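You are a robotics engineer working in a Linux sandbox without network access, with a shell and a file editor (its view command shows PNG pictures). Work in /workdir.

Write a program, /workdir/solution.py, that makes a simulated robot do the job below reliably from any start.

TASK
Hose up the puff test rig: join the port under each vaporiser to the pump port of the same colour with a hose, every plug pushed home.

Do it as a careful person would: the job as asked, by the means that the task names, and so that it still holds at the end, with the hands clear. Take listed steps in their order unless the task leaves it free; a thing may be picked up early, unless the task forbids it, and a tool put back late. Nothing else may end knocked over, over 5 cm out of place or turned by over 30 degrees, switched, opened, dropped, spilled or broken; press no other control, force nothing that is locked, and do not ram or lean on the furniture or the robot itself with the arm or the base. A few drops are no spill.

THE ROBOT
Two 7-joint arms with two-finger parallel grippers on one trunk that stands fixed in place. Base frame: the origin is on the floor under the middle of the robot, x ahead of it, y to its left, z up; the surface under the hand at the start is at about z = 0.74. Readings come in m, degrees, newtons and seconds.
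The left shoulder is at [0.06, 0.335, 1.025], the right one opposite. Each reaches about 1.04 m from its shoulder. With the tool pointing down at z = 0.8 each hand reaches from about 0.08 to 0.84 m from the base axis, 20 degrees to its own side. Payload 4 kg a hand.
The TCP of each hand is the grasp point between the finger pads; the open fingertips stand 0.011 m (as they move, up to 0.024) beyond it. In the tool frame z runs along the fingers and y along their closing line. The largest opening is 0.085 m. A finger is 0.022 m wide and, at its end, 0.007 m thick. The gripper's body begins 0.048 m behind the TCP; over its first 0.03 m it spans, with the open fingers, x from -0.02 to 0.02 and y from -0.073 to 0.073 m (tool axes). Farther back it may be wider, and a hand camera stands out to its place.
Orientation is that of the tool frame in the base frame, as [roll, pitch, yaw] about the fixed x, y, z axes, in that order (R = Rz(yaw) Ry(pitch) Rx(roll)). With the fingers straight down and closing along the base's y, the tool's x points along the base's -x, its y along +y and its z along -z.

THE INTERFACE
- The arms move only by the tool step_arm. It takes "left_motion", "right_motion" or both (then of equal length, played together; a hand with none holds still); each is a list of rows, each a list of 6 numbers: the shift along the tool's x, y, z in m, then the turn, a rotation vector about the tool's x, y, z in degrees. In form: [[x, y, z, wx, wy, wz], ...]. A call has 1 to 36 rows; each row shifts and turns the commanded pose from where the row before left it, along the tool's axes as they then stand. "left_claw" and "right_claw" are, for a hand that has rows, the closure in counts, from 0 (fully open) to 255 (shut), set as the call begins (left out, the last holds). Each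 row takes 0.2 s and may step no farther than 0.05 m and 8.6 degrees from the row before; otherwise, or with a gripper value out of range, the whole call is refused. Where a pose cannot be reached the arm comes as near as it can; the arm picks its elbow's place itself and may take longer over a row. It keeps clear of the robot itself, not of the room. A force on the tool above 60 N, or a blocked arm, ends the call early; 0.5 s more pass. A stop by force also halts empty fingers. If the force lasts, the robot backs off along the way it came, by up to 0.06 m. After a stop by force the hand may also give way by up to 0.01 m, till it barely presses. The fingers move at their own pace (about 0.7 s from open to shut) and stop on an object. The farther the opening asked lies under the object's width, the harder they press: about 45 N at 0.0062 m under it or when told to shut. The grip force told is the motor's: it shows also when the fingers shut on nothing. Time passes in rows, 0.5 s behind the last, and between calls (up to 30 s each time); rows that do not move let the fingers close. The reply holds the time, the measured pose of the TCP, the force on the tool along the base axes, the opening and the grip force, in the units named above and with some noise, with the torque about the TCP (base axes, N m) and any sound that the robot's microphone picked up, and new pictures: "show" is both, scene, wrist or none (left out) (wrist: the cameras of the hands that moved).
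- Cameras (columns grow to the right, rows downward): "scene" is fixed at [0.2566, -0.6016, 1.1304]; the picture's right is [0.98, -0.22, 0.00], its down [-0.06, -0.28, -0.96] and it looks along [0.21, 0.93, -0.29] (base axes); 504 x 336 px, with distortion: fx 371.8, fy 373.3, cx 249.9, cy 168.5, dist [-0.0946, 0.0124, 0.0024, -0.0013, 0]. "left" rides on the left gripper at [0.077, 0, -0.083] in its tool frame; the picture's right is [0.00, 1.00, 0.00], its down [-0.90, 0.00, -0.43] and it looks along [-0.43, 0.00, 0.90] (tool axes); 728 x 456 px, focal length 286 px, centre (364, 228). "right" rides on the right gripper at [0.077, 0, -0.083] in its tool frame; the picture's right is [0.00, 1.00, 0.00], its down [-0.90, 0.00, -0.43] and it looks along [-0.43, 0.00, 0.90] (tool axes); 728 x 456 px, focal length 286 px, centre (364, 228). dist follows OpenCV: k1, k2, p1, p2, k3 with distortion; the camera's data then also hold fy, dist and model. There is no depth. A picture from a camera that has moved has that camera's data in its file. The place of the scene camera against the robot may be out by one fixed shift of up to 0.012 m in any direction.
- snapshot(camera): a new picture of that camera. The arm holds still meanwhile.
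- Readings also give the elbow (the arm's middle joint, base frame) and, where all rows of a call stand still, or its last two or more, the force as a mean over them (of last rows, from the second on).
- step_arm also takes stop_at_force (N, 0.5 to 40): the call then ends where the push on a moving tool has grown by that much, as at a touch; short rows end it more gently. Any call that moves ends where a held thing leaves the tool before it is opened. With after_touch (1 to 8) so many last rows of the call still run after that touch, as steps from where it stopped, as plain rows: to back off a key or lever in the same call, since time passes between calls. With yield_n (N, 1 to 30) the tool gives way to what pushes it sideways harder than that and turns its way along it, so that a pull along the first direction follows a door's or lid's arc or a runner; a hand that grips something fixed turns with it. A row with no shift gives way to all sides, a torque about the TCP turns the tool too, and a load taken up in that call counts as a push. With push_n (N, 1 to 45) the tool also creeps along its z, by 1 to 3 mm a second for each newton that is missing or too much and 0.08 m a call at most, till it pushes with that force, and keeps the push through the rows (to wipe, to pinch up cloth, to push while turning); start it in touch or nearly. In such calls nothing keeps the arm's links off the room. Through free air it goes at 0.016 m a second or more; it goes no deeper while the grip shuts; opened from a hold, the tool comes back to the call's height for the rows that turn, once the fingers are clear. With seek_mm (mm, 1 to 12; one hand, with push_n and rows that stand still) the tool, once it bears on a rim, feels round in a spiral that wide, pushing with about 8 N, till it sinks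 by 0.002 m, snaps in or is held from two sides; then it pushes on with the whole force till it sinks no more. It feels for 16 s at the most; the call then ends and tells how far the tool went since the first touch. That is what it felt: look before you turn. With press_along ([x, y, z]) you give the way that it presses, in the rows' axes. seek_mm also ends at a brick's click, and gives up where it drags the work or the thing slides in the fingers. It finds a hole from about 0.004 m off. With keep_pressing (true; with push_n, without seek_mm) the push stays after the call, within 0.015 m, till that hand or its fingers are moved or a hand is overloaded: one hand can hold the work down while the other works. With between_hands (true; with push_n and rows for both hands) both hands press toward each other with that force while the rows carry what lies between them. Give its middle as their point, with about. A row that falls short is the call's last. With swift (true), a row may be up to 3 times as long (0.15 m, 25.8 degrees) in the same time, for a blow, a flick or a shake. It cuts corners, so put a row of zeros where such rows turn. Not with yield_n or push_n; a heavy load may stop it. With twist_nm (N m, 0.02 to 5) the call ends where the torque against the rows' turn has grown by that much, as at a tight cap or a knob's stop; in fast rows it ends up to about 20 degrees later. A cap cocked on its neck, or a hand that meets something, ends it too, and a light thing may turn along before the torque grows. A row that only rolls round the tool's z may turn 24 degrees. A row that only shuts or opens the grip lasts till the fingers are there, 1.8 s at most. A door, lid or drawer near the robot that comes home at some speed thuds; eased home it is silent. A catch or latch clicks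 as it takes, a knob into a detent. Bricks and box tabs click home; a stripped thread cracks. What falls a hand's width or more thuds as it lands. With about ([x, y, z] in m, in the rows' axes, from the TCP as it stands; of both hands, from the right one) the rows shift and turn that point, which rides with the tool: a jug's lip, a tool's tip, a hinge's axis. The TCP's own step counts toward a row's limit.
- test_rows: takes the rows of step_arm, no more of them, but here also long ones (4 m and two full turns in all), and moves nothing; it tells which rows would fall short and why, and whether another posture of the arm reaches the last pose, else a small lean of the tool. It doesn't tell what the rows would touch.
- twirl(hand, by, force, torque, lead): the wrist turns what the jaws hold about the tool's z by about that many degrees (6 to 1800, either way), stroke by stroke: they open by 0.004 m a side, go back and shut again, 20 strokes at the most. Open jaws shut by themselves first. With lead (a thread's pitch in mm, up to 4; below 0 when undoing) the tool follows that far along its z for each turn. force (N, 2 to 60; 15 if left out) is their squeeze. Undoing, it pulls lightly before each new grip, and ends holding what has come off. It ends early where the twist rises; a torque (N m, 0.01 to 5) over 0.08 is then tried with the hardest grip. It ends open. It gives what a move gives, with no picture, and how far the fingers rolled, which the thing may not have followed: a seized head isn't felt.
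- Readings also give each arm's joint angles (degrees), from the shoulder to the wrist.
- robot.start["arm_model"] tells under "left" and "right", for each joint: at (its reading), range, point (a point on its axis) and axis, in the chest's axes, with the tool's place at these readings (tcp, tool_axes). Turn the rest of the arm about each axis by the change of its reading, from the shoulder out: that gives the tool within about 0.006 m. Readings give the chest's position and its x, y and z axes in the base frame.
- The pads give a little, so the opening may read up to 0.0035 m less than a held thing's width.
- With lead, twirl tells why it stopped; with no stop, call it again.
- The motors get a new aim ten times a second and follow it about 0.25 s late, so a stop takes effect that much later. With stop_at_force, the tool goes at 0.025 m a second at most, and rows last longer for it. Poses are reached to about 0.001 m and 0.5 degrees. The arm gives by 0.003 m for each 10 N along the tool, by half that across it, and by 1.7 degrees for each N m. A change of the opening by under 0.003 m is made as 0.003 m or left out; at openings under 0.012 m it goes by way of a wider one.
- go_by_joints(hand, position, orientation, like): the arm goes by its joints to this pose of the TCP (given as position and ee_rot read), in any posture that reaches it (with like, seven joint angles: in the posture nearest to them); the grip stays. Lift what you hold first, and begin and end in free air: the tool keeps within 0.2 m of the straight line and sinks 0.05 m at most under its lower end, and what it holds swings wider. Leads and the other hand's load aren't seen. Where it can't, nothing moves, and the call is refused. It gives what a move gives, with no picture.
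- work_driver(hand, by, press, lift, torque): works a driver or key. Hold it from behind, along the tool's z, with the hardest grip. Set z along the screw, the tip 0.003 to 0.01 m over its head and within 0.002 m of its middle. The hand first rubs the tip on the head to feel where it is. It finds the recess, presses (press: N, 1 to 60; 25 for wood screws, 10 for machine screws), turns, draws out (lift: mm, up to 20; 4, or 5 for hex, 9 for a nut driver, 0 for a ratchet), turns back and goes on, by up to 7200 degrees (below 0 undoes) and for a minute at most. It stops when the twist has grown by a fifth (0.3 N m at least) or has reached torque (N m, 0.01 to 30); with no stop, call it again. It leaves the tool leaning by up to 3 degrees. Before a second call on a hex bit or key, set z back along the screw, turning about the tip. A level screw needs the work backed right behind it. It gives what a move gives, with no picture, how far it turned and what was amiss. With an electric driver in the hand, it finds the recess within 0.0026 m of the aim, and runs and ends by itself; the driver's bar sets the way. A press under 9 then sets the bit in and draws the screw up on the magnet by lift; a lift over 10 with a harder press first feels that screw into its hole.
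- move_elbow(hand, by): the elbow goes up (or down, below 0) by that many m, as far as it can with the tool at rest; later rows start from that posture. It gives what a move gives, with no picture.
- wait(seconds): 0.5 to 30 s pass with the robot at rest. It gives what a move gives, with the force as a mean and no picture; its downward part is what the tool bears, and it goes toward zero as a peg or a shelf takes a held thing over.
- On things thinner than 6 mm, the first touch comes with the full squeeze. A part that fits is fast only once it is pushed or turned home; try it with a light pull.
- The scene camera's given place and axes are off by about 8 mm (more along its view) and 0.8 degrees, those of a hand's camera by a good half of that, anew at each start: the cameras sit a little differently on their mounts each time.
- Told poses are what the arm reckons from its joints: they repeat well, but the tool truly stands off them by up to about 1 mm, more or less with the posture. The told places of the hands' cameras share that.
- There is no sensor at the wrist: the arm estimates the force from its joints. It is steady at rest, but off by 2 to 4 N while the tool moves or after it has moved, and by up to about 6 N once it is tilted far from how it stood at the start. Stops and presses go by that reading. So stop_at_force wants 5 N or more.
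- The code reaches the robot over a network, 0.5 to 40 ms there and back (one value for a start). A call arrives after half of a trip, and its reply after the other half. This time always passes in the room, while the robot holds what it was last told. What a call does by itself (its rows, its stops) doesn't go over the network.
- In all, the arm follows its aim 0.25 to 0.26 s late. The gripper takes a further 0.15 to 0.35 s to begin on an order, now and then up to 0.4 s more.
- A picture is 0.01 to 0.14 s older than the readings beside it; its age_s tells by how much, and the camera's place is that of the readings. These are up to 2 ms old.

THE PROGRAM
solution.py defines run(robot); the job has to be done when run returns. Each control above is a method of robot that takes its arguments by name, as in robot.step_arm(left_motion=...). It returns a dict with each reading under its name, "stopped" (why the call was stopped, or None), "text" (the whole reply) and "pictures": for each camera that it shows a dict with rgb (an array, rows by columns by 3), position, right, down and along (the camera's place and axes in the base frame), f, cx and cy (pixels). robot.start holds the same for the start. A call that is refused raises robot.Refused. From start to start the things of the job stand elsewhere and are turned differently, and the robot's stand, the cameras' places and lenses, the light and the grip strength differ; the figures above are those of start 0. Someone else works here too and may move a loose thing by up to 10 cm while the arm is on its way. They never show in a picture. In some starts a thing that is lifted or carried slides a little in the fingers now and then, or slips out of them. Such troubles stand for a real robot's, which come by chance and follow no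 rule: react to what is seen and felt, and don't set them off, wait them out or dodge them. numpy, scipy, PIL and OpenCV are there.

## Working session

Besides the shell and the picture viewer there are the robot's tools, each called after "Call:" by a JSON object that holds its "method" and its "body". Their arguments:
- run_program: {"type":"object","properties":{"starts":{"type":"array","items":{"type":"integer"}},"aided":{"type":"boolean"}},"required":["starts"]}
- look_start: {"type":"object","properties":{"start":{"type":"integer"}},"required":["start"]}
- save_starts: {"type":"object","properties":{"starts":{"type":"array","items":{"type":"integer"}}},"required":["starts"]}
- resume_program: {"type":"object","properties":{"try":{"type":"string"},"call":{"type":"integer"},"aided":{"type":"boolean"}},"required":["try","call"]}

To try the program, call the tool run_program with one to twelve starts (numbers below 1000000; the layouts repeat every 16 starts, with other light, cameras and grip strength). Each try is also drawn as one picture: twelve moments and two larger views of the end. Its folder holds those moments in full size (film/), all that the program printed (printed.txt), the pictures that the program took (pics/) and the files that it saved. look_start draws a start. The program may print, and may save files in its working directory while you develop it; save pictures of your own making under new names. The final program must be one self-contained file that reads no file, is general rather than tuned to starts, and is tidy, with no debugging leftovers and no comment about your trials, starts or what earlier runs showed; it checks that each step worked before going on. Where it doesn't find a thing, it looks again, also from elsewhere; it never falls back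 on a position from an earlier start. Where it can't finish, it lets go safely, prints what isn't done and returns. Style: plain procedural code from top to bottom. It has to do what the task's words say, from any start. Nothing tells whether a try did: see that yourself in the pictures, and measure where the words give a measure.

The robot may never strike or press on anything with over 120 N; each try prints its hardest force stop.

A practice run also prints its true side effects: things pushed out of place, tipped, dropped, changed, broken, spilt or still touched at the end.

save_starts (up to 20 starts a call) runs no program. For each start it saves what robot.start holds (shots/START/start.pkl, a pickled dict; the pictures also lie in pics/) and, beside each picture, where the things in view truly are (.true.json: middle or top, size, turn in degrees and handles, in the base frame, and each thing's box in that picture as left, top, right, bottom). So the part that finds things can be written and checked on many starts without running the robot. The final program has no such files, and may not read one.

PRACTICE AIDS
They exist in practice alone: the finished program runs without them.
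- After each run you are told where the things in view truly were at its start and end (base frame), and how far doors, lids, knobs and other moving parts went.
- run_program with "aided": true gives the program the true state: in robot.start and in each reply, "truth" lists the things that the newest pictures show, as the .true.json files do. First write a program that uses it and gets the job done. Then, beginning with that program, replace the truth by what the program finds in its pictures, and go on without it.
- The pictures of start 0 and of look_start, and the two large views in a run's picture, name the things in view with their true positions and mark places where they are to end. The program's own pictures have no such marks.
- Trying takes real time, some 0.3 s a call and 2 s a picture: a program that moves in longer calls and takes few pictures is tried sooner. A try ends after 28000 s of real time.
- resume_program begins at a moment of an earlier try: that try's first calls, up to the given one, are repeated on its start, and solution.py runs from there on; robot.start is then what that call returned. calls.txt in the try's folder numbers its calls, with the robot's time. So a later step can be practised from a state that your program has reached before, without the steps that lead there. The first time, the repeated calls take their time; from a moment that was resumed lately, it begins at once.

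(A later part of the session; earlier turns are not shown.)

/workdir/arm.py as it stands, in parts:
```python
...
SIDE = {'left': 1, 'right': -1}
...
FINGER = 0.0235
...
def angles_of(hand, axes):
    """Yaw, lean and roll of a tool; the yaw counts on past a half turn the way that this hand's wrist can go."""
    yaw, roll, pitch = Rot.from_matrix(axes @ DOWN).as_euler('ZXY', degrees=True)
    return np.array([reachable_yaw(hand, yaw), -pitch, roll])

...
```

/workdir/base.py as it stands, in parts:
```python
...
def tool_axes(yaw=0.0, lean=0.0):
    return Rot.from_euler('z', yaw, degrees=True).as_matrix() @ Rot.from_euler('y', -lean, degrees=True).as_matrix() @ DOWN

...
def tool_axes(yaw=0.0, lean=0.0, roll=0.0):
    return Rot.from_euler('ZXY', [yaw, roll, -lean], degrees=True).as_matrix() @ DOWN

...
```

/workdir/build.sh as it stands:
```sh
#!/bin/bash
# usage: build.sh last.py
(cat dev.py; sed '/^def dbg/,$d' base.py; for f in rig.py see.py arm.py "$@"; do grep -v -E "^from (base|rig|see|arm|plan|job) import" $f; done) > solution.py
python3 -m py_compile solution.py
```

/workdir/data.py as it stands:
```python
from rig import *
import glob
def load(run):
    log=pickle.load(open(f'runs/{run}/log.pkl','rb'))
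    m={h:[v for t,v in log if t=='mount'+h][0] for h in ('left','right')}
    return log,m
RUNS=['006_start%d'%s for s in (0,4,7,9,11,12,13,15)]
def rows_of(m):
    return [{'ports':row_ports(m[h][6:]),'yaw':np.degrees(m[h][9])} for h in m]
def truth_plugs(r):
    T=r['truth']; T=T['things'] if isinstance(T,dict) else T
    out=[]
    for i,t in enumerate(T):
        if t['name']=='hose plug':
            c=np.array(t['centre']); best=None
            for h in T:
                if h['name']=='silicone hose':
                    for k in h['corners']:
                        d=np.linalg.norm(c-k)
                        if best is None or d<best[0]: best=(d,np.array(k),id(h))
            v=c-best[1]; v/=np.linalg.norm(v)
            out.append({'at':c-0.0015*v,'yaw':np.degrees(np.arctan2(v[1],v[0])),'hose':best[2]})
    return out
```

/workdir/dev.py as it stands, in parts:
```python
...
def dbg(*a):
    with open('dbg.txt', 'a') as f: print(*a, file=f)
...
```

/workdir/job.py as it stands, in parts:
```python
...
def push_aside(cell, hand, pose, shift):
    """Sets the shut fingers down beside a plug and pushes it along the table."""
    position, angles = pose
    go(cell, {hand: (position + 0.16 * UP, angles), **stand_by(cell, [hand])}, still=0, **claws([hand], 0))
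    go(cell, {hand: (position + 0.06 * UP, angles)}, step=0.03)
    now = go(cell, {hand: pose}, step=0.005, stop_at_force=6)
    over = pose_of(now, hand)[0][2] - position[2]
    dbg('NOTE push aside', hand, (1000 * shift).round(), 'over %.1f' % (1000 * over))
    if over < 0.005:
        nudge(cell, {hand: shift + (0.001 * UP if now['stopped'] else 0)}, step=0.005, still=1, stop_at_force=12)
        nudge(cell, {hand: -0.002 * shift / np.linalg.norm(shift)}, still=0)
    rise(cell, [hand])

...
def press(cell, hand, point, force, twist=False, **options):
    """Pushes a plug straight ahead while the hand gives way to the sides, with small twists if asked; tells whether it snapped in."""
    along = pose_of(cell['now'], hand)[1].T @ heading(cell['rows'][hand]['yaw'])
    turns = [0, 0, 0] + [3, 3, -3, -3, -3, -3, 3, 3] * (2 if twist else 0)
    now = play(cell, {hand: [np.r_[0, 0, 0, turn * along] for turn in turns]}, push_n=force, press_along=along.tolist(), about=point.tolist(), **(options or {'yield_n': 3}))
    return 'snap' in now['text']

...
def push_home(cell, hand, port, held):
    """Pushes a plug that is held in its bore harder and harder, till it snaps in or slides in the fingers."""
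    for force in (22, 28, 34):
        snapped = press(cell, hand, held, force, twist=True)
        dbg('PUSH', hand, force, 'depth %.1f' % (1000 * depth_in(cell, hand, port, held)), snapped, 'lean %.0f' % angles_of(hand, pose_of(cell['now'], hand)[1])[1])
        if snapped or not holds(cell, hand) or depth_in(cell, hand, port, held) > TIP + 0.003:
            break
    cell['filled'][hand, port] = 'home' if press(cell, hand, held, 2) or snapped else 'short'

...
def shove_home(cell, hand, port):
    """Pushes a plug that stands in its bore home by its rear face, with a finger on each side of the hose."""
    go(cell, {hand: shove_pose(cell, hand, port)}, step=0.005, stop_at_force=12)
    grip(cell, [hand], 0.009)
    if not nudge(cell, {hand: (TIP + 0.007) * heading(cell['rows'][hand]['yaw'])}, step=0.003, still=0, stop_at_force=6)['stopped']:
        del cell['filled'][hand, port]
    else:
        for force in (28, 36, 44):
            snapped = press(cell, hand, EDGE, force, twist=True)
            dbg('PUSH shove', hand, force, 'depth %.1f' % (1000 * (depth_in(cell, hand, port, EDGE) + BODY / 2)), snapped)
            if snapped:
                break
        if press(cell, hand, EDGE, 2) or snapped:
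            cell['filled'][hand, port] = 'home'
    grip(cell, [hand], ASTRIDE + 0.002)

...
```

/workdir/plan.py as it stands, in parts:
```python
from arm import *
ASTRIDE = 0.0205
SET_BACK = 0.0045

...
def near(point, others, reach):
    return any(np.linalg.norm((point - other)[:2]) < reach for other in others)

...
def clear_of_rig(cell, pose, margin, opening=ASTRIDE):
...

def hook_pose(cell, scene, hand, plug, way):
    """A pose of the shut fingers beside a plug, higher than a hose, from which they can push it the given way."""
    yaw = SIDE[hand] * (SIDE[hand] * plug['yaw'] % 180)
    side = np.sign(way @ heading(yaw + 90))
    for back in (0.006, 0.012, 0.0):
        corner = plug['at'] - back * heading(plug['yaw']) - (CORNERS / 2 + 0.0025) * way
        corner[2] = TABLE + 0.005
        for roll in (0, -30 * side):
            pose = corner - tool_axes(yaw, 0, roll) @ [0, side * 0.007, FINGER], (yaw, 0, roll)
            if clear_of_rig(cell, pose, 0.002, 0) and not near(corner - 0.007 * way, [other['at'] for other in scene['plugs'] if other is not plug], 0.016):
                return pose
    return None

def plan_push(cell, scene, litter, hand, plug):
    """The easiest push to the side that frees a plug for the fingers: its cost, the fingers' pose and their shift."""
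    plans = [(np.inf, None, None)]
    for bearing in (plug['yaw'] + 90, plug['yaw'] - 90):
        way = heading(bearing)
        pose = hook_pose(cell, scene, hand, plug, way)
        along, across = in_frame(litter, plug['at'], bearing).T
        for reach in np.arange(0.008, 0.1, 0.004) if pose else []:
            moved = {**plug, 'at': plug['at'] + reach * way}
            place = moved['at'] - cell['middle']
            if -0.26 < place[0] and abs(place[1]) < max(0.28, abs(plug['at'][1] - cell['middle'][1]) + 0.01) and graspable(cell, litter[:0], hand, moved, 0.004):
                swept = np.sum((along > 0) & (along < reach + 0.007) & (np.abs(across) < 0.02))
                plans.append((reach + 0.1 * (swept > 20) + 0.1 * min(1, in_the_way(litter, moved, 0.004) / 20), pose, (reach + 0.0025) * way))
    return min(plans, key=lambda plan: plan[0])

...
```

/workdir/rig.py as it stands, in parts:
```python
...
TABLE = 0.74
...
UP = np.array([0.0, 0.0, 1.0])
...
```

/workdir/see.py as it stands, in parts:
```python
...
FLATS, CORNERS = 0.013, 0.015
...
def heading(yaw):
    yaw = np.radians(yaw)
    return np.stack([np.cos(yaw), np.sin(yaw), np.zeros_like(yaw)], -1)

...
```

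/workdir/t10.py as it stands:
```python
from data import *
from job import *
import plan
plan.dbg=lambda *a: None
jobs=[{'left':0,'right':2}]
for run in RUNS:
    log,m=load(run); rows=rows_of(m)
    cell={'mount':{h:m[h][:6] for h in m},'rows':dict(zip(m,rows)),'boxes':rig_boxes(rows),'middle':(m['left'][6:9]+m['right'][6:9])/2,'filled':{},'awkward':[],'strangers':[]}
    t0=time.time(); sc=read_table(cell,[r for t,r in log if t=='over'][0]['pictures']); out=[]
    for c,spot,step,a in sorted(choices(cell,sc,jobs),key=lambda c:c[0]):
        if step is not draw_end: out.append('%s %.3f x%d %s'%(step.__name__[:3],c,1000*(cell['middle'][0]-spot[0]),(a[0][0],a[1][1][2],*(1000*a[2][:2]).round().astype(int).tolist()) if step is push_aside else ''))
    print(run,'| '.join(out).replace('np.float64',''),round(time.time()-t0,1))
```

```bash
cd /workdir && python3 - <<'EOF'
s=open('plan.py').read()
a=s.index("    yaw = SIDE[hand] * (SIDE[hand] * plug['yaw'] % 180)"); b=s.index("def plan_push")
s=s[:a]+'''    others = [other['at'] for other in scene['plugs'] if other is not plug]
    for turn in np.arange(SIDE[hand] * plug['yaw'] % 180, 290, 180):
        yaw = SIDE[hand] * turn
        side = np.sign(way @ heading(yaw + 90))
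        for back in (0.006, 0.012, 0.0):
            corner = plug['at'] - back * heading(plug['yaw']) - (CORNERS / 2 + 0.0025) * way
            corner[2] = TABLE + 0.005
            for roll in (0, -30 * side):
                pose = corner - tool_axes(yaw, 0, roll) @ [0, side * 0.007, FINGER], (yaw, 0, roll)
                if clear_of_rig(cell, pose, 0.002, 0) and not near(corner - 0.007 * way, others, 0.016):
                    return pose
    return None

'''+s[b:]
open('plan.py','w').write(s)
EOF
./build.sh plan.py job.py; python3 t10.py | tail -1
```

```text
006_start15 pus 0.100 x62 ('r', (30.0), -22, 3)| fit 0.102 x164 | pus 0.102 x204 ('l', 0, 10, 2)| fit 0.102 x218 | pus 0.194 x231 ('l', 0, 94, -1) 1.1
```

Call:
{"method": "run_program", "body": {"starts": [0,13,15,12], "aided": true}}

```text
start 0: the program ran to its end; ended at 462 s after 199 calls; force stops 0; side effects: none; picture: runs/014_start0/film.png
truly, at the start (base frame, m): silicone hose middle [0.352, 0.159, 0.743]; hose plug middle [0.359, 0.376, 0.746], turned -74.0 degrees; hose plug middle [0.345, -0.058, 0.746], turned 117.0 degrees; silicone hose middle [0.397, 0.236, 0.743]; hose plug middle [0.424, 0.451, 0.746], turned 38.0 degrees; hose plug middle [0.372, 0.021, 0.746], turned -164.0 degrees; silicone hose middle [0.442, 0.143, 0.743]; hose plug middle [0.466, 0.36, 0.746], turned -125.0 degrees; hose plug middle [0.405, -0.07, 0.746], turned 45.0 degrees; silicone hose middle [0.483, 0.24, 0.743]; hose plug middle [0.511, 0.456, 0.746], turned -81.0 degrees; hose plug middle [0.455, 0.024, 0.746], turned 110.0 degrees; silicone hose middle [0.548, 0.134, 0.743]; hose plug middle [0.531, 0.351, 0.746], turned -69.0 degrees; hose plug middle [0.565, -0.083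, 0.746], turned 118.0 degrees; red tape gun middle [0.508, 0.589, 0.769], turned 10.0 degrees
truly, at the end (base frame, m): silicone hose middle [0.486, 0.153, 0.773]; hose plug middle [0.578, 0.292, 0.785], turned -100.0 degrees; hose plug middle [0.578, 0.012, 0.785], turned -125.0 degrees; silicone hose middle [0.49, 0.119, 0.773]; hose plug middle [0.577, 0.256, 0.785], turned 113.0 degrees; hose plug middle [0.578, -0.024, 0.785], turned 99.0 degrees; silicone hose middle [0.474, 0.229, 0.766]; hose plug middle [0.578, 0.328, 0.785], turned 112.0 degrees; hose plug middle [0.578, 0.12, 0.785], turned -108.0 degrees; silicone hose middle [0.471, 0.141, 0.762]; hose plug middle [0.578, 0.22, 0.785], turned -92.0 degrees; hose plug middle [0.578, 0.048, 0.785], turned 132.0 degrees; silicone hose middle [0.487, 0.227, 0.775]; hose plug middle [0.578, 0.364, 0.785], turned 87.0 degrees; hose plug middle [0.578, 0.084, 0.785], turned -86.0 degrees; red tape gun middle [0.508, 0.589, 0.769], turned 10.0 degrees
10 home

start 13: the program ran to its end; ended at 437 s after 204 calls; force stops 0; side effects: none; picture: runs/014_start13/film.png
truly, at the start (base frame, m): silicone hose middle [0.396, 0.014, 0.743]; hose plug middle [0.388, 0.232, 0.746], turned -71.0 degrees; hose plug middle [0.404, -0.203, 0.746], turned 116.0 degrees; silicone hose middle [0.441, 0.059, 0.743]; hose plug middle [0.439, 0.277, 0.746], turned -73.0 degrees; hose plug middle [0.444, -0.158, 0.746], turned 114.0 degrees; silicone hose middle [0.486, 0.078, 0.743]; hose plug middle [0.485, 0.295, 0.746], turned -73.0 degrees; hose plug middle [0.488, -0.14, 0.746], turned 114.0 degrees; silicone hose middle [0.583, 0.062, 0.743]; hose plug middle [0.597, 0.274, 0.746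], turned 151.0 degrees; hose plug middle [0.575, -0.151, 0.746], turned -96.0 degrees; silicone hose middle [0.55, 0.003, 0.745]; hose plug middle [0.623, 0.199, 0.747], turned 57.0 degrees; hose plug middle [0.525, -0.21, 0.746], turned -170.0 degrees; red tape gun middle [0.558, 0.439, 0.769], turned 10.0 degrees
truly, at the end (base frame, m): silicone hose middle [0.538, 0.003, 0.77]; hose plug middle [0.628, 0.142, 0.785], turned 106.0 degrees; hose plug middle [0.629, -0.138, 0.785], turned -116.0 degrees; silicone hose middle [0.541, -0.03, 0.772]; hose plug middle [0.628, 0.106, 0.785], turned 96.0 degrees; hose plug middle [0.629, -0.174, 0.785], turned 104.0 degrees; silicone hose middle [0.538, 0.104, 0.764]; hose plug middle [0.628, 0.178, 0.785], turned 92.0 degrees; hose plug middle [0.628, -0.029, 0.785], turned 128.0 degrees; silicone hose middle [0.539, 0.024, 0.765]; hose plug middle [0.628, 0.07, 0.785], turned 90.0 degrees; hose plug middle [0.628, -0.102, 0.785], turned -91.0 degrees; silicone hose middle [0.537, 0.071, 0.769]; hose plug middle [0.628, 0.214, 0.784], turned 90.0 degrees; hose plug middle [0.629, -0.066, 0.785], turned -90.0 degrees; red tape gun middle [0.558, 0.439, 0.769], turned 10.0 degrees
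10 home

start 15: the program ran to its end; ended at 446 s after 201 calls; force stops 0; side effects: none; picture: runs/014_start15/film.png
truly, at the start (base frame, m): silicone hose middle [0.4, -0.003, 0.743]; hose plug middle [0.407, 0.215, 0.746], turned -72.0 degrees; hose plug middle [0.393, -0.22, 0.746], turned 119.0 degrees; silicone hose middle [0.432, 0.065, 0.743]; hose plug middle [0.42, 0.282, 0.746], turned -99.0 degrees; hose plug middle [0.445, -0.152, 0.746], turned 125.0 degrees; silicone hose middle [0.46, -0.005, 0.743]; hose plug middle [0.434, 0.211, 0.747], turned 10.0 degrees; hose plug middle [0.463, -0.222, 0.746], turned 92.0 degrees; silicone hose middle [0.486, 0.061, 0.743]; hose plug middle [0.475, 0.278, 0.746], turned -130.0 degrees; hose plug middle [0.502, -0.156, 0.746], turned 114.0 degrees; silicone hose middle [0.608, 0.088, 0.743]; hose plug middle [0.638, 0.303, 0.746], turned -99.0 degrees; hose plug middle [0.576, -0.127, 0.746], turned 85.0 degrees
truly, at the end (base frame, m): silicone hose middle [0.537, 0.077, 0.776]; hose plug middle [0.628, 0.214, 0.785], turned 87.0 degrees; hose plug middle [0.628, -0.066, 0.785], turned -146.0 degrees; silicone hose middle [0.536, 0.004, 0.774]; hose plug middle [0.628, 0.142, 0.785], turned -47.0 degrees; hose plug middle [0.627, -0.137, 0.785], turned 85.0 degrees; silicone hose middle [0.537, -0.032, 0.773]; hose plug middle [0.628, 0.106, 0.785], turned 91.0 degrees; hose plug middle [0.629, -0.174, 0.785], turned 94.0 degrees; silicone hose middle [0.524, 0.08, 0.766]; hose plug middle [0.628, 0.178, 0.785], turned 93.0 degrees; hose plug middle [0.628, -0.03, 0.784], turned 146.0 degrees; silicone hose middle [0.522, -0.012, 0.763]; hose plug middle [0.628,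 0.07, 0.785], turned -91.0 degrees; hose plug middle [0.629, -0.102, 0.785], turned 90.0 degrees; red tape gun middle [0.558, 0.439, 0.769], turned 10.0 degrees
10 home

start 12: the program ran to its end; ended at 447 s after 200 calls; force stops 0; side effects: none; picture: runs/014_start12/film.png
truly, at the start (base frame, m): silicone hose middle [0.353, -0.068, 0.743]; hose plug middle [0.352, 0.149, 0.746], turned -65.0 degrees; hose plug middle [0.354, -0.286, 0.746], turned 125.0 degrees; silicone hose middle [0.395, 0.036, 0.743]; hose plug middle [0.415, 0.252, 0.746], turned -70.0 degrees; hose plug middle [0.376, -0.181, 0.746], turned 120.0 degrees; silicone hose middle [0.478, 0.048, 0.745]; hose plug middle [0.525, 0.261, 0.746], turned -34.0 degrees; hose plug middle [0.43, -0.164, 0.747], turned -102.0 degrees; silicone hose middle [0.457, -0.064, 0.743]; hose plug middle [0.451, 0.142, 0.746], turned 153.0 degrees; hose plug middle [0.466, -0.271, 0.746], turned -21.0 degrees; silicone hose middle [0.528, -0.065, 0.743]; hose plug middle [0.511, 0.152, 0.746], turned -61.0 degrees; hose plug middle [0.545, -0.282, 0.746], turned 130.0 degrees; red tape gun middle [0.508, 0.389, 0.769], turned 10.0 degrees
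truly, at the end (base frame, m): silicone hose middle [0.486, -0.044, 0.773]; hose plug middle [0.577, 0.092, 0.785], turned -170.0 degrees; hose plug middle [0.578, -0.187, 0.785], turned -93.0 degrees; silicone hose middle [0.487, -0.082, 0.772]; hose plug middle [0.578, 0.056, 0.785], turned 93.0 degrees; hose plug middle [0.579, -0.224, 0.785], turned -116.0 degrees; silicone hose middle [0.471, -0.06, 0.763]; hose plug middle [0.578, 0.02, 0.785], turned 92.0 degrees; hose plug middle [0.578, -0.152, 0.785], turned -136.0 degrees; silicone hose middle [0.474, 0.029, 0.765]; hose plug middle [0.578, 0.128, 0.785], turned 129.0 degrees; hose plug middle [0.578, -0.08, 0.785], turned 152.0 degrees; silicone hose middle [0.487, 0.027, 0.775]; hose plug middle [0.578, 0.164, 0.785], turned -92.0 degrees; hose plug middle [0.578, -0.115, 0.784], turned 93.0 degrees; red tape gun middle [0.508, 0.389, 0.769], turned 10.0 degrees
10 home
```

```bash
cd /workdir && cat > brief.py <<'EOF'
import sys,re,glob
for d in sorted(glob.glob('runs/%s*'%sys.argv[1])):
    out=[]; L=open(d+'/dbg.txt').read().split('\n')
    for l in L:
        w=l.split()
        if not w: continue
        if w[0]=='option': out.append('\n   '+w[1].replace('fit_hose','FIT'))
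        elif w[0]=='plugs':
            n=w.index('pairs')-1; pr=re.findall(r'\((\d+), (\d+), (\d+)\)',l); mx=max([int(p[2]) for p in pr]+[0])
            if n!=2*len(pr) or mx>15: out.append('<%d plugs %d pairs max %d>'%(n,len(pr),mx))
        elif w[0]=='START':
            if w[2]!='0' or float(w[4])<4.5: out.append('S%s%s:%s'%(w[1][0],w[2],w[4]))
        elif w[0]=='PUSH':
            if w[1]=='shove': out.append('shove%s%s:%s%s'%(w[2][0],w[3],w[5],'!' if w[6]=='True' else ''))
            elif w[5]=='True' or w[2]=='34': out.append('%s%s:%s%s(%s)'%(w[1][0],w[2],w[4],'!' if w[5]=='True' else '',w[7]))
        elif w[0]=='INHAND':
            v=[float(x) for x in re.findall(r'-?\d+\.\d*',l)[:3]]; t=int(w[-2])
            if max(map(abs,v))>1.8 or abs(t-90)>2: out.append('[%s]'%l[7:])
        elif w[0]=='span':
            if not 0.433<float(w[1])<0.443: out.append(l)
        elif w[0] in('PICK','PUT','NOTE','REFUSED'): out.append('{'+l.replace('NOTE ','')+'}')
        elif 'held thing' in l or '60 N' in l or 'block' in l or 'thud' in l or 'short of' in l: out.append('{'+' '.join(w[:3])+' '+l[-28:]+'}')
    s=' '.join(out)
    print(d[5:], s if len(sys.argv)>2 else s.replace('\n   ','|'))
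EOF
python3 brief.py 014; cat runs/014*/dbg.txt | grep "^refit" | awk '{a[$2]+=$4;aa[$2]+=$4*$4;b[$2]+=$6*$6;c[$2]+=$8*$8;n[$2]++; if($10<m||m=="")m=$10} END{for(h in n)print h,a[h]/n[h],sqrt(aa[h]/n[h]),sqrt(b[h]/n[h]),sqrt(c[h]/n[h]),m}'
```

```text
014_start0 |push_aside {push aside right [-42.  -4.   0.] over 3.5} |push_aside {push aside left [10.  1.  0.] over 0.3} |push_aside {push aside right [-22.  -1.   0.] over 4.6} |FIT l28:16.0!(21) r28:12.6!(23) |FIT l28:15.4!(25) r28:13.3!(26) |FIT [left [-2.2  0.2 -0.1] 90 0.0151] l28:15.2!(25) r28:12.8!(22) |FIT [left [-2.1 -0.4  0.3] 90 0.0148] l28:17.1!(28) r22:12.7!(20) |push_aside {push aside left [-50.  -4.   0.] over 2.8} |FIT l34:18.3!(36) r34:18.7!(36)
014_start12 |push_aside {push aside right [-30.  -2.   0.] over 3.0} |push_aside {push aside left [14. -1.  0.] over 0.8} |FIT l28:15.1!(25) r22:15.4!(20) |FIT l28:12.9!(18) r22:13.3!(19) |push_aside {push aside left [-46.   3.   0.] over 3.6} |FIT l22:14.0!(19) r22:14.0!(20) |FIT l22:12.5!(18) r34:15.7!(28) |push_aside {push aside left [-30.   0.   0.] over 2.5} |FIT [right [-1.  -0.4 -0.1] 94 0.0128] Sr0:1.5 Sr1:7.1 l28:14.0!(18) r34:16.0!(38)
014_start13 <9 plugs 4 pairs max 6> |push_aside {push aside left [-18.   6.   0.] over 3.4} <9 plugs 4 pairs max 6> |FIT l28:14.6!(25) r22:11.4!(21) |push_aside {push aside left [-25.  18.   0.] over 3.8} |FIT l28:16.4!(22) r22:11.0!(20) |FIT [left [-2.6 -0.5 -0.3] 90 0.0151] l22:14.5!(18) r22:11.6!(21) |FIT l22:13.4!(16) r22:11.8!(19) |push_aside {push aside left [-53.  40.   0.] over 39.5} |push_aside {push aside left [-53.  40.   0.] over 4.5} |push_aside {push aside left [-42.  28.   0.] over 4.1} |push_aside {push aside left [-36.  14.   0.] over 2.7} |FIT [right [-1.8  0.3  0.2] 93 0.0151] l28:12.8!(22) r28:14.8!(24)
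014_start15 |push_aside {push aside right [-22.   3.   0.] over 3.1} |push_aside {push aside left [-46.   9.   0.] over 2.4} |push_aside {push aside left [-30.   5.   0.] over 3.2} |FIT Sl0:3.7 l28:10.4!(23) r28:14.0!(26) |FIT l28:12.8!(24) r28:12.9!(25) |push_aside {push aside left [14.  2.  0.] over 2.0} |FIT [right [-1.9  0.  -0.2] 90 0.0147] l34:17.6!(34) r22:14.0!(23) |FIT l28:13.1!(23) r28:13.4!(32) |FIT [right [-1.9 -0.7 -0.2] 90 0.0147] Sl0:1.8 Sl1:4.4 l28:11.3!(25) r22:13.8!(18)
left 1.505 2.18461 0.871206 1.59327 0.55
right 1.34 1.63371 0.723878 1.29383 0.55
```

View /workdir/runs/014_start15/film.png

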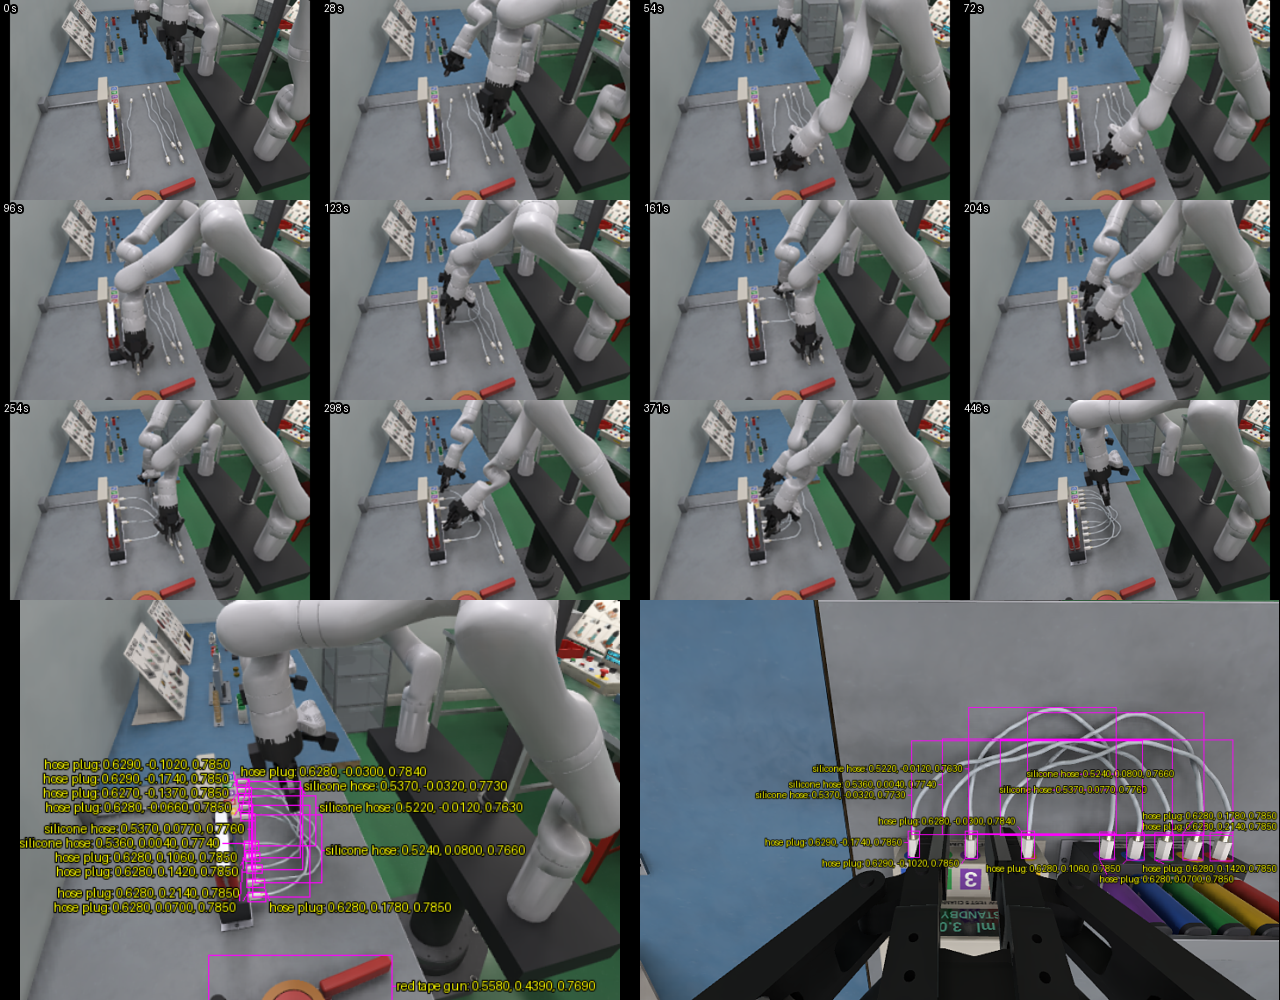

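```bash
cd /workdir && cat > pushes.py <<'EOF'
import sys,re,glob,numpy as np
for d in sorted(glob.glob('runs/%s*'%sys.argv[1])):
    L=open(d+'/dbg.txt').read().split('\n'); P=None; pend=None
    for i,l in enumerate(L):
        if l.startswith('plugs'):
            Q=np.array([[float(x) for x in m] for m in re.findall(r'(-?\d+),(-?\d+),(-?\d+)\(',l)])
            if pend is not None:
                spot,sh,over,F=pend; a=P[np.linalg.norm(P[:,:2]-spot,axis=1).argmin()]; b=Q[np.linalg.norm(Q[:,:2]-spot-sh*0.7,axis=1).argmin()]
                print(d[9:],a,sh,'got',b-a,over,F); pend=None
            P=Q
        if l.startswith('option push'): spot=np.array([float(x) for x in re.findall(r'-?\d+\.',l[l.index('['):])])
        if l.startswith('NOTE push'): pend=(spot,np.array([float(x) for x in re.findall(r'-?\d+\.',l)[:2]]),l.split()[-1],' '.join(L[i+1].split()[10:14])+L[i+1][-12:])
EOF
python3 pushes.py 014
```

```text
start0 [564. -83. -84.] [-42.  -4.] got [-23.  -2.  -2.] 3.5 F 0.1 -0.2 7.0 0.0 t 48.2 
start0 [506. 348.  95.] [10.  1.] got [2. 1. 0.] 0.3 F -2.2 -0.7 4.6 0.0 t 65.5 
start0 [542. -85. -86.] [-22.  -1.] got [-6. -1. -1.] 4.6 F 0.7 -0.4 2.8 0.0 t 83.2 
start0 [509. 349.  94.] [-50.  -4.] got [-23.  -2.   0.] 2.8 F -0.2 -2.6 1.2ce on the to
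start12 [ 545. -282.  -86.] [-30.  -2.] got [-15.  -2.   1.] 3.0 F 1.5 -0.6 7.2 0.0 t 35.3 
start12 [509. 151.  85.] [14. -1.] got [12. -1.  1.] 0.8 F -0.6 -0.5 6.8 0.0 t 52.5 
start12 [522. 151.  86.] [-46.   3.] got [-18.   0.   4.] 3.6 F -0.5 1.0 -1.60.0 t 201.2 
start12 [504. 151.  90.] [-30.   0.] got [-17.   0.   3.] 2.5 F 1.1 0.0 3.70.0 t 350.8 
start13 [596. 274.  71.] [-18.   6.] got [-9.  4.  1.] 3.4 F 4.2 -0.1 4.4 0.0 t 32.9 
start13 [612. 200.  55.] [-25.  18.] got [-8.  4. -2.] 3.8 F 0.9 0.8 -0.60.0 t 114.0 
start13 [604. 204.  53.] [-53.  40.] got [0. 0. 0.] 39.5 F -0.1 2.4 -3.00.0 t 310.2 
start13 [604. 204.  53.] [-53.  40.] got [-13.   9.   4.] 4.5 F 1.1 0.0 -1.00.0 t 325.9 
start13 [591. 213.  57.] [-42.  28.] got [-17.   8.  11.] 4.1 F 0.5 0.8 -1.80.0 t 343.3 
start13 [574. 221.  68.] [-36.  14.] got [-21.   8.   2.] 2.7 F -1.4 1.3 10.40.0 t 360.4 
start15 [ 577. -127.  -98.] [-22.   3.] got [-8.  2. -2.] 3.1 F 1.5 -2.8 5.2 0.0 t 34.8 
start15 [630. 304.  79.] [-46.   9.] got [-17.   3.   2.] 2.4 F -3.2 -0.7 4.8 0.0 t 53.7 
start15 [613. 307.  81.] [-30.   5.] got [-15.   1.   4.] 3.2 F 1.0 -2.7 7.8 0.0 t 71.7 
start15 [435. 209.  99.] [14.  2.] got [11.  1. -7.] 2.0 F -1.7 -1.7 0.40.0 t 229.2 
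```

```bash
cd /workdir && python3 - <<'EOF'
s=open('plan.py').read()
a=s.index("def hook_pose"); b=s.index("def plan_push")
s=s[:a]+'''def hook_pose(cell, scene, hand, plug, way):
    """The most upright pose of the shut fingers beside a plug from which they can push it the given way."""
    others = [other['at'] for other in scene['plugs'] if other is not plug]
    turns = np.arange((SIDE[hand] * plug['yaw'] + 20) % 90 - 20, 250, 90)
    for tilt, gap, back, turn in product((0, 8, 16, 30), (0.005, 0.002), (0.004, 0.012), turns):
        upright = tool_axes(SIDE[hand] * turn)
        half = upright @ (np.round(way @ upright) * [0.011, 0.007, 0])
        corner = plug['at'] - back * heading(plug['yaw']) - (CORNERS / 2 + gap + tilt * 0.00006) * way
        corner[2] = TABLE + 0.0015
        tip = Rot.from_rotvec(tilt * np.cross(UP, way), degrees=True).as_matrix()
        pose = corner - tip @ (half - FINGER * UP), angles_of(hand, tip @ upright)
        if not near(corner - half, others, 0.018) and clear_of_rig(cell, pose, 0.002, 0):
            return pose
    return None

'''+s[b:]
s=s.replace("(reach + 0.0025) * way","(reach + 0.005) * way").replace("from arm import *\n","from arm import *\nfrom itertools import product\n")
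open('plan.py','w').write(s)
s=open('job.py').read()
s=s.replace("if over < 0.005:","if over < 0.007:")
s=s.replace('''    for force in (22, 28, 34):
        snapped = press(cell, hand, held, force, twist=True)
''','''    variant = cell['variant'] = (cell.get('variant', 0) + 1) % 3
    dbg('NOTE', 'ABC'[variant])
    snapped = False
    for force in (20, 24, 28, 31, 34) if variant < 2 else ():
        snapped = press(cell, hand, held - [0, 0, 0.003], force, twist=True) if variant == 0 else press(cell, hand, held, force, twist=True, yield_n=30)
''').replace("for force in (28, 36, 44):","for force in (20, 24, 28, 32, 38, 44):")
open('job.py','w').write(s)
EOF
sed -i "s/a\[1\]\[1\]\[2\]/*np.round(a[1][1]).astype(int).tolist()/" t10.py; ./build.sh plan.py job.py; python3 t10.py | sed 's/fit 0\.[0-9]* x[0-9]* *|*//g'
```

```text
006_start0 pus 0.100 x58 ('l', 5, 0, 0, -21, -2)| pus 0.100 x23 ('r', 6, 16, 0, -49, -5)|    1.1
006_start4 pus 0.100 x37 ('r', 2, 8, 0, -41, -1)|     pus 0.124 x52 ('l', 2, 8, 0, -29, -1) 1.3
006_start7     pus 0.157 x35 ('r', 8, 16, 0, -60, -9) 1.2
006_start9 pus 0.101 x47 ('l', -3, 8, 0, -25, 1)|  pus 0.102 x131 ('l', -12, 0, 0, -13, 3)|  1.1
006_start11 pus 0.101 x48 ('l', 3, 8, 0, -29, -2)|    pus 0.149 x61 ('r', -7, 0, 0, -53, 6) 1.4
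006_start12 pus 0.101 x44 ('r', 5, 8, 0, -29, -2)|     pus 0.209 x77 ('l', 3, 0, 0, -13, -1) 1.1
006_start13 pus 0.101 x43 ('l', 69, 0, -16, -20, 7)|   1.1
006_start15 pus 0.100 x62 ('r', -8, 0, 0, -25, 4)|  pus 0.102 x204 ('l', 11, 0, 0, 13, 2)|  pus 0.194 x231 ('l', -1, 0, 0, 97, -1) 1.1
```

Call:
{"method": "run_program", "body": {"starts": [1,2,3,4,5,14], "aided": true}}

```text
start 1: the program ran to its end; ended at 492 s after 227 calls; force stops 0; side effects: none; picture: runs/015_start1/film.png
truly, at the start (base frame, m): silicone hose middle [0.391, 0.031, 0.743]; hose plug middle [0.399, 0.248, 0.746], turned -75.0 degrees; hose plug middle [0.383, -0.186, 0.746], turned 112.0 degrees; silicone hose middle [0.448, 0.104, 0.743]; hose plug middle [0.448, 0.321, 0.746], turned -73.0 degrees; hose plug middle [0.448, -0.114, 0.746], turned 114.0 degrees; silicone hose middle [0.592, 0.05, 0.743]; hose plug middle [0.587, 0.267, 0.746], turned -100.0 degrees; hose plug middle [0.592, -0.167, 0.746], turned 74.0 degrees; silicone hose middle [0.5, 0.068, 0.743]; hose plug middle [0.49, 0.285, 0.746], turned -71.0 degrees; hose plug middle [0.51, -0.149, 0.746], turned 116.0 degrees; silicone hose middle [0.592, 0.124, 0.746]; hose plug middle [0.627, 0.34, 0.746], turned 170.0 degrees; hose plug middle [0.562, -0.092, 0.747], turned 177.0 degrees
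truly, at the end (base frame, m): silicone hose middle [0.537, 0.055, 0.773]; hose plug middle [0.628, 0.192, 0.785], turned -92.0 degrees; hose plug middle [0.628, -0.088, 0.785], turned -3.0 degrees; silicone hose middle [0.536, 0.018, 0.773]; hose plug middle [0.627, 0.155, 0.785], turned 94.0 degrees; hose plug middle [0.628, -0.124, 0.785], turned -134.0 degrees; silicone hose middle [0.537, 0.126, 0.775]; hose plug middle [0.628, 0.264, 0.785], turned 92.0 degrees; hose plug middle [0.628, -0.016, 0.785], turned -170.0 degrees; silicone hose middle [0.525, 0.13, 0.765]; hose plug middle [0.628, 0.228, 0.784], turned -94.0 degrees; hose plug middle [0.628, 0.02, 0.785], turned -105.0 degrees; silicone hose middle [0.521, 0.042, 0.765]; hose plug middle [0.628, 0.12, 0.785], turned 89.0 degrees; hose plug middle [0.628, -0.052, 0.785], turned -91.0 degrees; red tape gun middle [0.558, 0.489, 0.769], turned 10.0 degrees
10 home

start 2: the program ran to its end; ended at 550 s after 245 calls; force stops 0; side effects: none; picture: runs/015_start2/film.png
truly, at the start (base frame, m): silicone hose middle [0.382, 0.04, 0.743]; hose plug middle [0.384, 0.258, 0.746], turned -74.0 degrees; hose plug middle [0.38, -0.177, 0.746], turned 113.0 degrees; silicone hose middle [0.444, 0.051, 0.743]; hose plug middle [0.441, 0.269, 0.746], turned -73.0 degrees; hose plug middle [0.448, -0.166, 0.746], turned 114.0 degrees; silicone hose middle [0.464, 0.119, 0.743]; hose plug middle [0.452, 0.336, 0.746], turned -70.0 degrees; hose plug middle [0.475, -0.098, 0.746], turned 117.0 degrees; silicone hose middle [0.59, 0.038, 0.745]; hose plug middle [0.509, 0.237, 0.746], turned -1.0 degrees; hose plug middle [0.62, -0.166, 0.746], turned -8.0 degrees; silicone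 hose middle [0.571, 0.126, 0.743]; hose plug middle [0.56, 0.342, 0.746], turned -131.0 degrees; hose plug middle [0.563, -0.09, 0.746], turned 61.0 degrees; red tape gun middle [0.558, 0.489, 0.769], turned 10.0 degrees
truly, at the end (base frame, m): silicone hose middle [0.537, 0.054, 0.775]; hose plug middle [0.628, 0.192, 0.785], turned 91.0 degrees; hose plug middle [0.629, -0.088, 0.785], turned -90.0 degrees; silicone hose middle [0.537, 0.018, 0.771]; hose plug middle [0.627, 0.156, 0.785], turned 85.0 degrees; hose plug middle [0.629, -0.124, 0.785], turned -110.0 degrees; silicone hose middle [0.525, 0.13, 0.763]; hose plug middle [0.628, 0.228, 0.785], turned 93.0 degrees; hose plug middle [0.628, 0.02, 0.785], turned -101.0 degrees; silicone hose middle [0.461, 0.122, 0.745]; hose plug middle [0.414, 0.325, 0.746], turned 179.0 degrees; hose plug middle [0.567, -0.064, 0.746], turned -144.0 degrees; silicone hose middle [0.523, 0.049, 0.761]; hose plug middle [0.628, 0.121, 0.785], turned 91.0 degrees; hose plug middle [0.628, -0.052, 0.784], turned -107.0 degrees; red tape gun middle [0.558, 0.489, 0.769], turned 10.0 degrees
8 home

start 3: the program ran to its end; ended at 1048 s after 444 calls; force stops 2, the hardest at 65 N; side effects: w hose1 is still touched; picture: runs/015_start3/film.png
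truly, at the start (base frame, m): silicone hose middle [0.379, -0.029, 0.743]; hose plug middle [0.376, 0.189, 0.746], turned -74.0 degrees; hose plug middle [0.382, -0.246, 0.746], turned 114.0 degrees; silicone hose middle [0.406, 0.01, 0.743]; hose plug middle [0.45, 0.221, 0.746], turned -126.0 degrees; hose plug middle [0.399, -0.207, 0.746], turned 118.0 degrees; silicone hose middle [0.503, -0.05, 0.744]; hose plug middle [0.493, 0.163, 0.747], turned 103.0 degrees; hose plug middle [0.457, -0.26, 0.747], turned -110.0 degrees; silicone hose middle [0.599, 0.009, 0.743]; hose plug middle [0.596, 0.226, 0.746], turned -73.0 degrees; hose plug middle [0.602, -0.209, 0.746], turned 114.0 degrees; silicone hose middle [0.549, -0.054, 0.743]; hose plug middle [0.539, 0.163, 0.746], turned -67.0 degrees; hose plug middle [0.559, -0.271, 0.746], turned 122.0 degrees; red tape gun middle [0.558, 0.389, 0.769], turned 10.0 degrees
truly, at the end (base frame, m): silicone hose middle [0.537, -0.049, 0.773]; hose plug middle [0.628, 0.092, 0.785], turned -89.0 degrees; hose plug middle [0.628, -0.187, 0.785], turned 88.0 degrees; silicone hose middle [0.55, 0.041, 0.836]; hose plug middle [0.627, 0.163, 0.786], turned -73.0 degrees; hose plug middle [0.628, -0.115, 0.785], turned 17.0 degrees; silicone hose middle [0.525, 0.021, 0.766]; hose plug middle [0.628, 0.128, 0.785], turned -86.0 degrees; hose plug middle [0.628, -0.08, 0.785], turned 32.0 degrees; silicone hose middle [0.524, -0.096, 0.765]; hose plug middle [0.601, 0.071, 0.746], turned 125.0 degrees; hose plug middle [0.628, -0.224, 0.785], turned -91.0 degrees; silicone hose middle [0.473, -0.066, 0.754]; hose plug middle [0.483, 0.104, 0.746], turned 155.0 degrees; hose plug middle [0.629, -0.152, 0.785],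 turned 129.0 degrees; red tape gun middle [0.558, 0.389, 0.769], turned 10.0 degrees
8 home

start 4: the program ran to its end; ended at 546 s after 256 calls; force stops 0; side effects: none; picture: runs/015_start4/film.png
truly, at the start (base frame, m): silicone hose middle [0.384, 0.087, 0.743]; hose plug middle [0.384, 0.304, 0.746], turned -73.0 degrees; hose plug middle [0.384, -0.131, 0.746], turned 114.0 degrees; silicone hose middle [0.445, 0.094, 0.743]; hose plug middle [0.435, 0.306, 0.746], turned -173.0 degrees; hose plug middle [0.501, -0.115, 0.746], turned 127.0 degrees; silicone hose middle [0.458, 0.024, 0.747]; hose plug middle [0.476, 0.242, 0.746], turned -2.0 degrees; hose plug middle [0.444, -0.194, 0.747], turned -4.0 degrees; silicone hose middle [0.537, 0.146, 0.743]; hose plug middle [0.559, 0.363, 0.746], turned -75.0 degrees; hose plug middle [0.515, -0.07, 0.746], turned 117.0 degrees; silicone hose middle [0.595, 0.042, 0.743]; hose plug middle [0.588, 0.26, 0.746], turned -71.0 degrees; hose plug middle [0.602, -0.175, 0.746], turned 116.0 degrees
truly, at the end (base frame, m): silicone hose middle [0.537, 0.127, 0.776]; hose plug middle [0.628, 0.264, 0.785], turned 100.0 degrees; hose plug middle [0.628, -0.016, 0.785], turned -128.0 degrees; silicone hose middle [0.537, 0.106, 0.769]; hose plug middle [0.628, 0.228, 0.785], turned 157.0 degrees; hose plug middle [0.628, 0.02, 0.785], turned 135.0 degrees; silicone hose middle [0.536, 0.048, 0.776]; hose plug middle [0.628, 0.192, 0.785], turned -89.0 degrees; hose plug middle [0.628, -0.088, 0.785], turned 90.0 degrees; silicone hose middle [0.521, 0.038, 0.761]; hose plug middle [0.628, 0.12, 0.785], turned 92.0 degrees; hose plug middle [0.628, -0.052, 0.785], turned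 -112.0 degrees; silicone hose middle [0.539, 0.023, 0.77]; hose plug middle [0.628, 0.156, 0.785], turned 92.0 degrees; hose plug middle [0.628, -0.124, 0.785], turned 116.0 degrees; red tape gun middle [0.558, 0.489, 0.769], turned 10.0 degrees
10 home

start 5: the program ran to its end; ended at 521 s after 235 calls; force stops 0; side effects: none; picture: runs/015_start5/film.png
truly, at the start (base frame, m): silicone hose middle [0.379, 0.105, 0.743]; hose plug middle [0.372, 0.322, 0.746], turned -71.0 degrees; hose plug middle [0.386, -0.112, 0.746], turned 116.0 degrees; silicone hose middle [0.434, 0.088, 0.743]; hose plug middle [0.43, 0.306, 0.746], turned -72.0 degrees; hose plug middle [0.439, -0.129, 0.746], turned 115.0 degrees; silicone hose middle [0.475, 0.112, 0.743]; hose plug middle [0.469, 0.329, 0.746], turned -72.0 degrees; hose plug middle [0.481, -0.105, 0.746], turned 115.0 degrees; silicone hose middle [0.527, 0.179, 0.743]; hose plug middle [0.549, 0.395, 0.746], turned -79.0 degrees; hose plug middle [0.505, -0.038, 0.746], turned 108.0 degrees; silicone hose middle [0.577, 0.12, 0.743]; hose plug middle [0.6, 0.337, 0.746], turned -79.0 degrees; hose plug middle [0.554, -0.096, 0.746], turned 108.0 degrees; red tape gun middle [0.558, 0.539, 0.769], turned 10.0 degrees
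truly, at the end (base frame, m): silicone hose middle [0.536, 0.104, 0.774]; hose plug middle [0.628, 0.242, 0.784], turned 94.0 degrees; hose plug middle [0.628, -0.038, 0.785], turned 86.0 degrees; silicone hose middle [0.537, 0.069, 0.773]; hose plug middle [0.628, 0.206, 0.785], turned 90.0 degrees; hose plug middle [0.628, -0.074, 0.785], turned 143.0 degrees; silicone hose middle [0.524, 0.18, 0.763]; hose plug middle [0.627, 0.278, 0.785], turned 118.0 degrees; hose plug middle [0.628, 0.07, 0.784], turned -94.0 degrees; silicone hose middle [0.52, 0.09, 0.763]; hose plug middle [0.628, 0.17, 0.785], turned 92.0 degrees; hose plug middle [0.628, -0.002, 0.785], turned 96.0 degrees; silicone hose middle [0.48, 0.067, 0.743]; hose plug middle [0.59, 0.254, 0.746], turned -79.0 degrees; hose plug middle [0.413, -0.136, 0.747], turned -93.0 degrees; red tape gun middle [0.558, 0.539, 0.769], turned 10.0 degrees
8 home

start 14: the program ran to its end; ended at 541 s after 243 calls; force stops 0; side effects: none; picture: runs/015_start14/film.png
truly, at the start (base frame, m): silicone hose middle [0.395, -0.034, 0.743]; hose plug middle [0.392, 0.183, 0.746], turned -73.0 degrees; hose plug middle [0.398, -0.252, 0.746], turned 114.0 degrees; silicone hose middle [0.434, 0.025, 0.743]; hose plug middle [0.435, 0.242, 0.746], turned -73.0 degrees; hose plug middle [0.434, -0.193, 0.746], turned 114.0 degrees; silicone hose middle [0.538, -0.067, 0.745]; hose plug middle [0.604, 0.14, 0.747], turned 72.0 degrees; hose plug middle [0.476, -0.276, 0.746], turned 118.0 degrees; silicone hose middle [0.586, 0.038, 0.743]; hose plug middle [0.576, 0.256, 0.746], turned -75.0 degrees; hose plug middle [0.596, -0.179, 0.746], turned 84.0 degrees; silicone hose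 middle [0.523, -0.048, 0.745]; hose plug middle [0.527, 0.165, 0.746], turned 171.0 degrees; hose plug middle [0.539, -0.263, 0.746], turned 174.0 degrees; red tape gun middle [0.558, 0.389, 0.769], turned 10.0 degrees
truly, at the end (base frame, m): silicone hose middle [0.536, -0.045, 0.773]; hose plug middle [0.628, 0.092, 0.784], turned 95.0 degrees; hose plug middle [0.628, -0.187, 0.785], turned -90.0 degrees; silicone hose middle [0.538, -0.081, 0.771]; hose plug middle [0.628, 0.056, 0.785], turned -95.0 degrees; hose plug middle [0.629, -0.224, 0.785], turned -99.0 degrees; silicone hose middle [0.469, -0.079, 0.745]; hose plug middle [0.579, 0.106, 0.746], turned -31.0 degrees; hose plug middle [0.413, -0.285, 0.746], turned 12.0 degrees; silicone hose middle [0.53, -0.042, 0.763]; hose plug middle [0.628, 0.021, 0.785], turned 91.0 degrees; hose plug middle [0.629, -0.152, 0.785], turned 100.0 degrees; silicone hose middle [0.525, 0.03, 0.764]; hose plug middle [0.628, 0.128, 0.785], turned 100.0 degrees; hose plug middle [0.628, -0.08, 0.785], turned 147.0 degrees; red tape gun middle [0.558, 0.389, 0.769], turned 10.0 degrees
8 home
```

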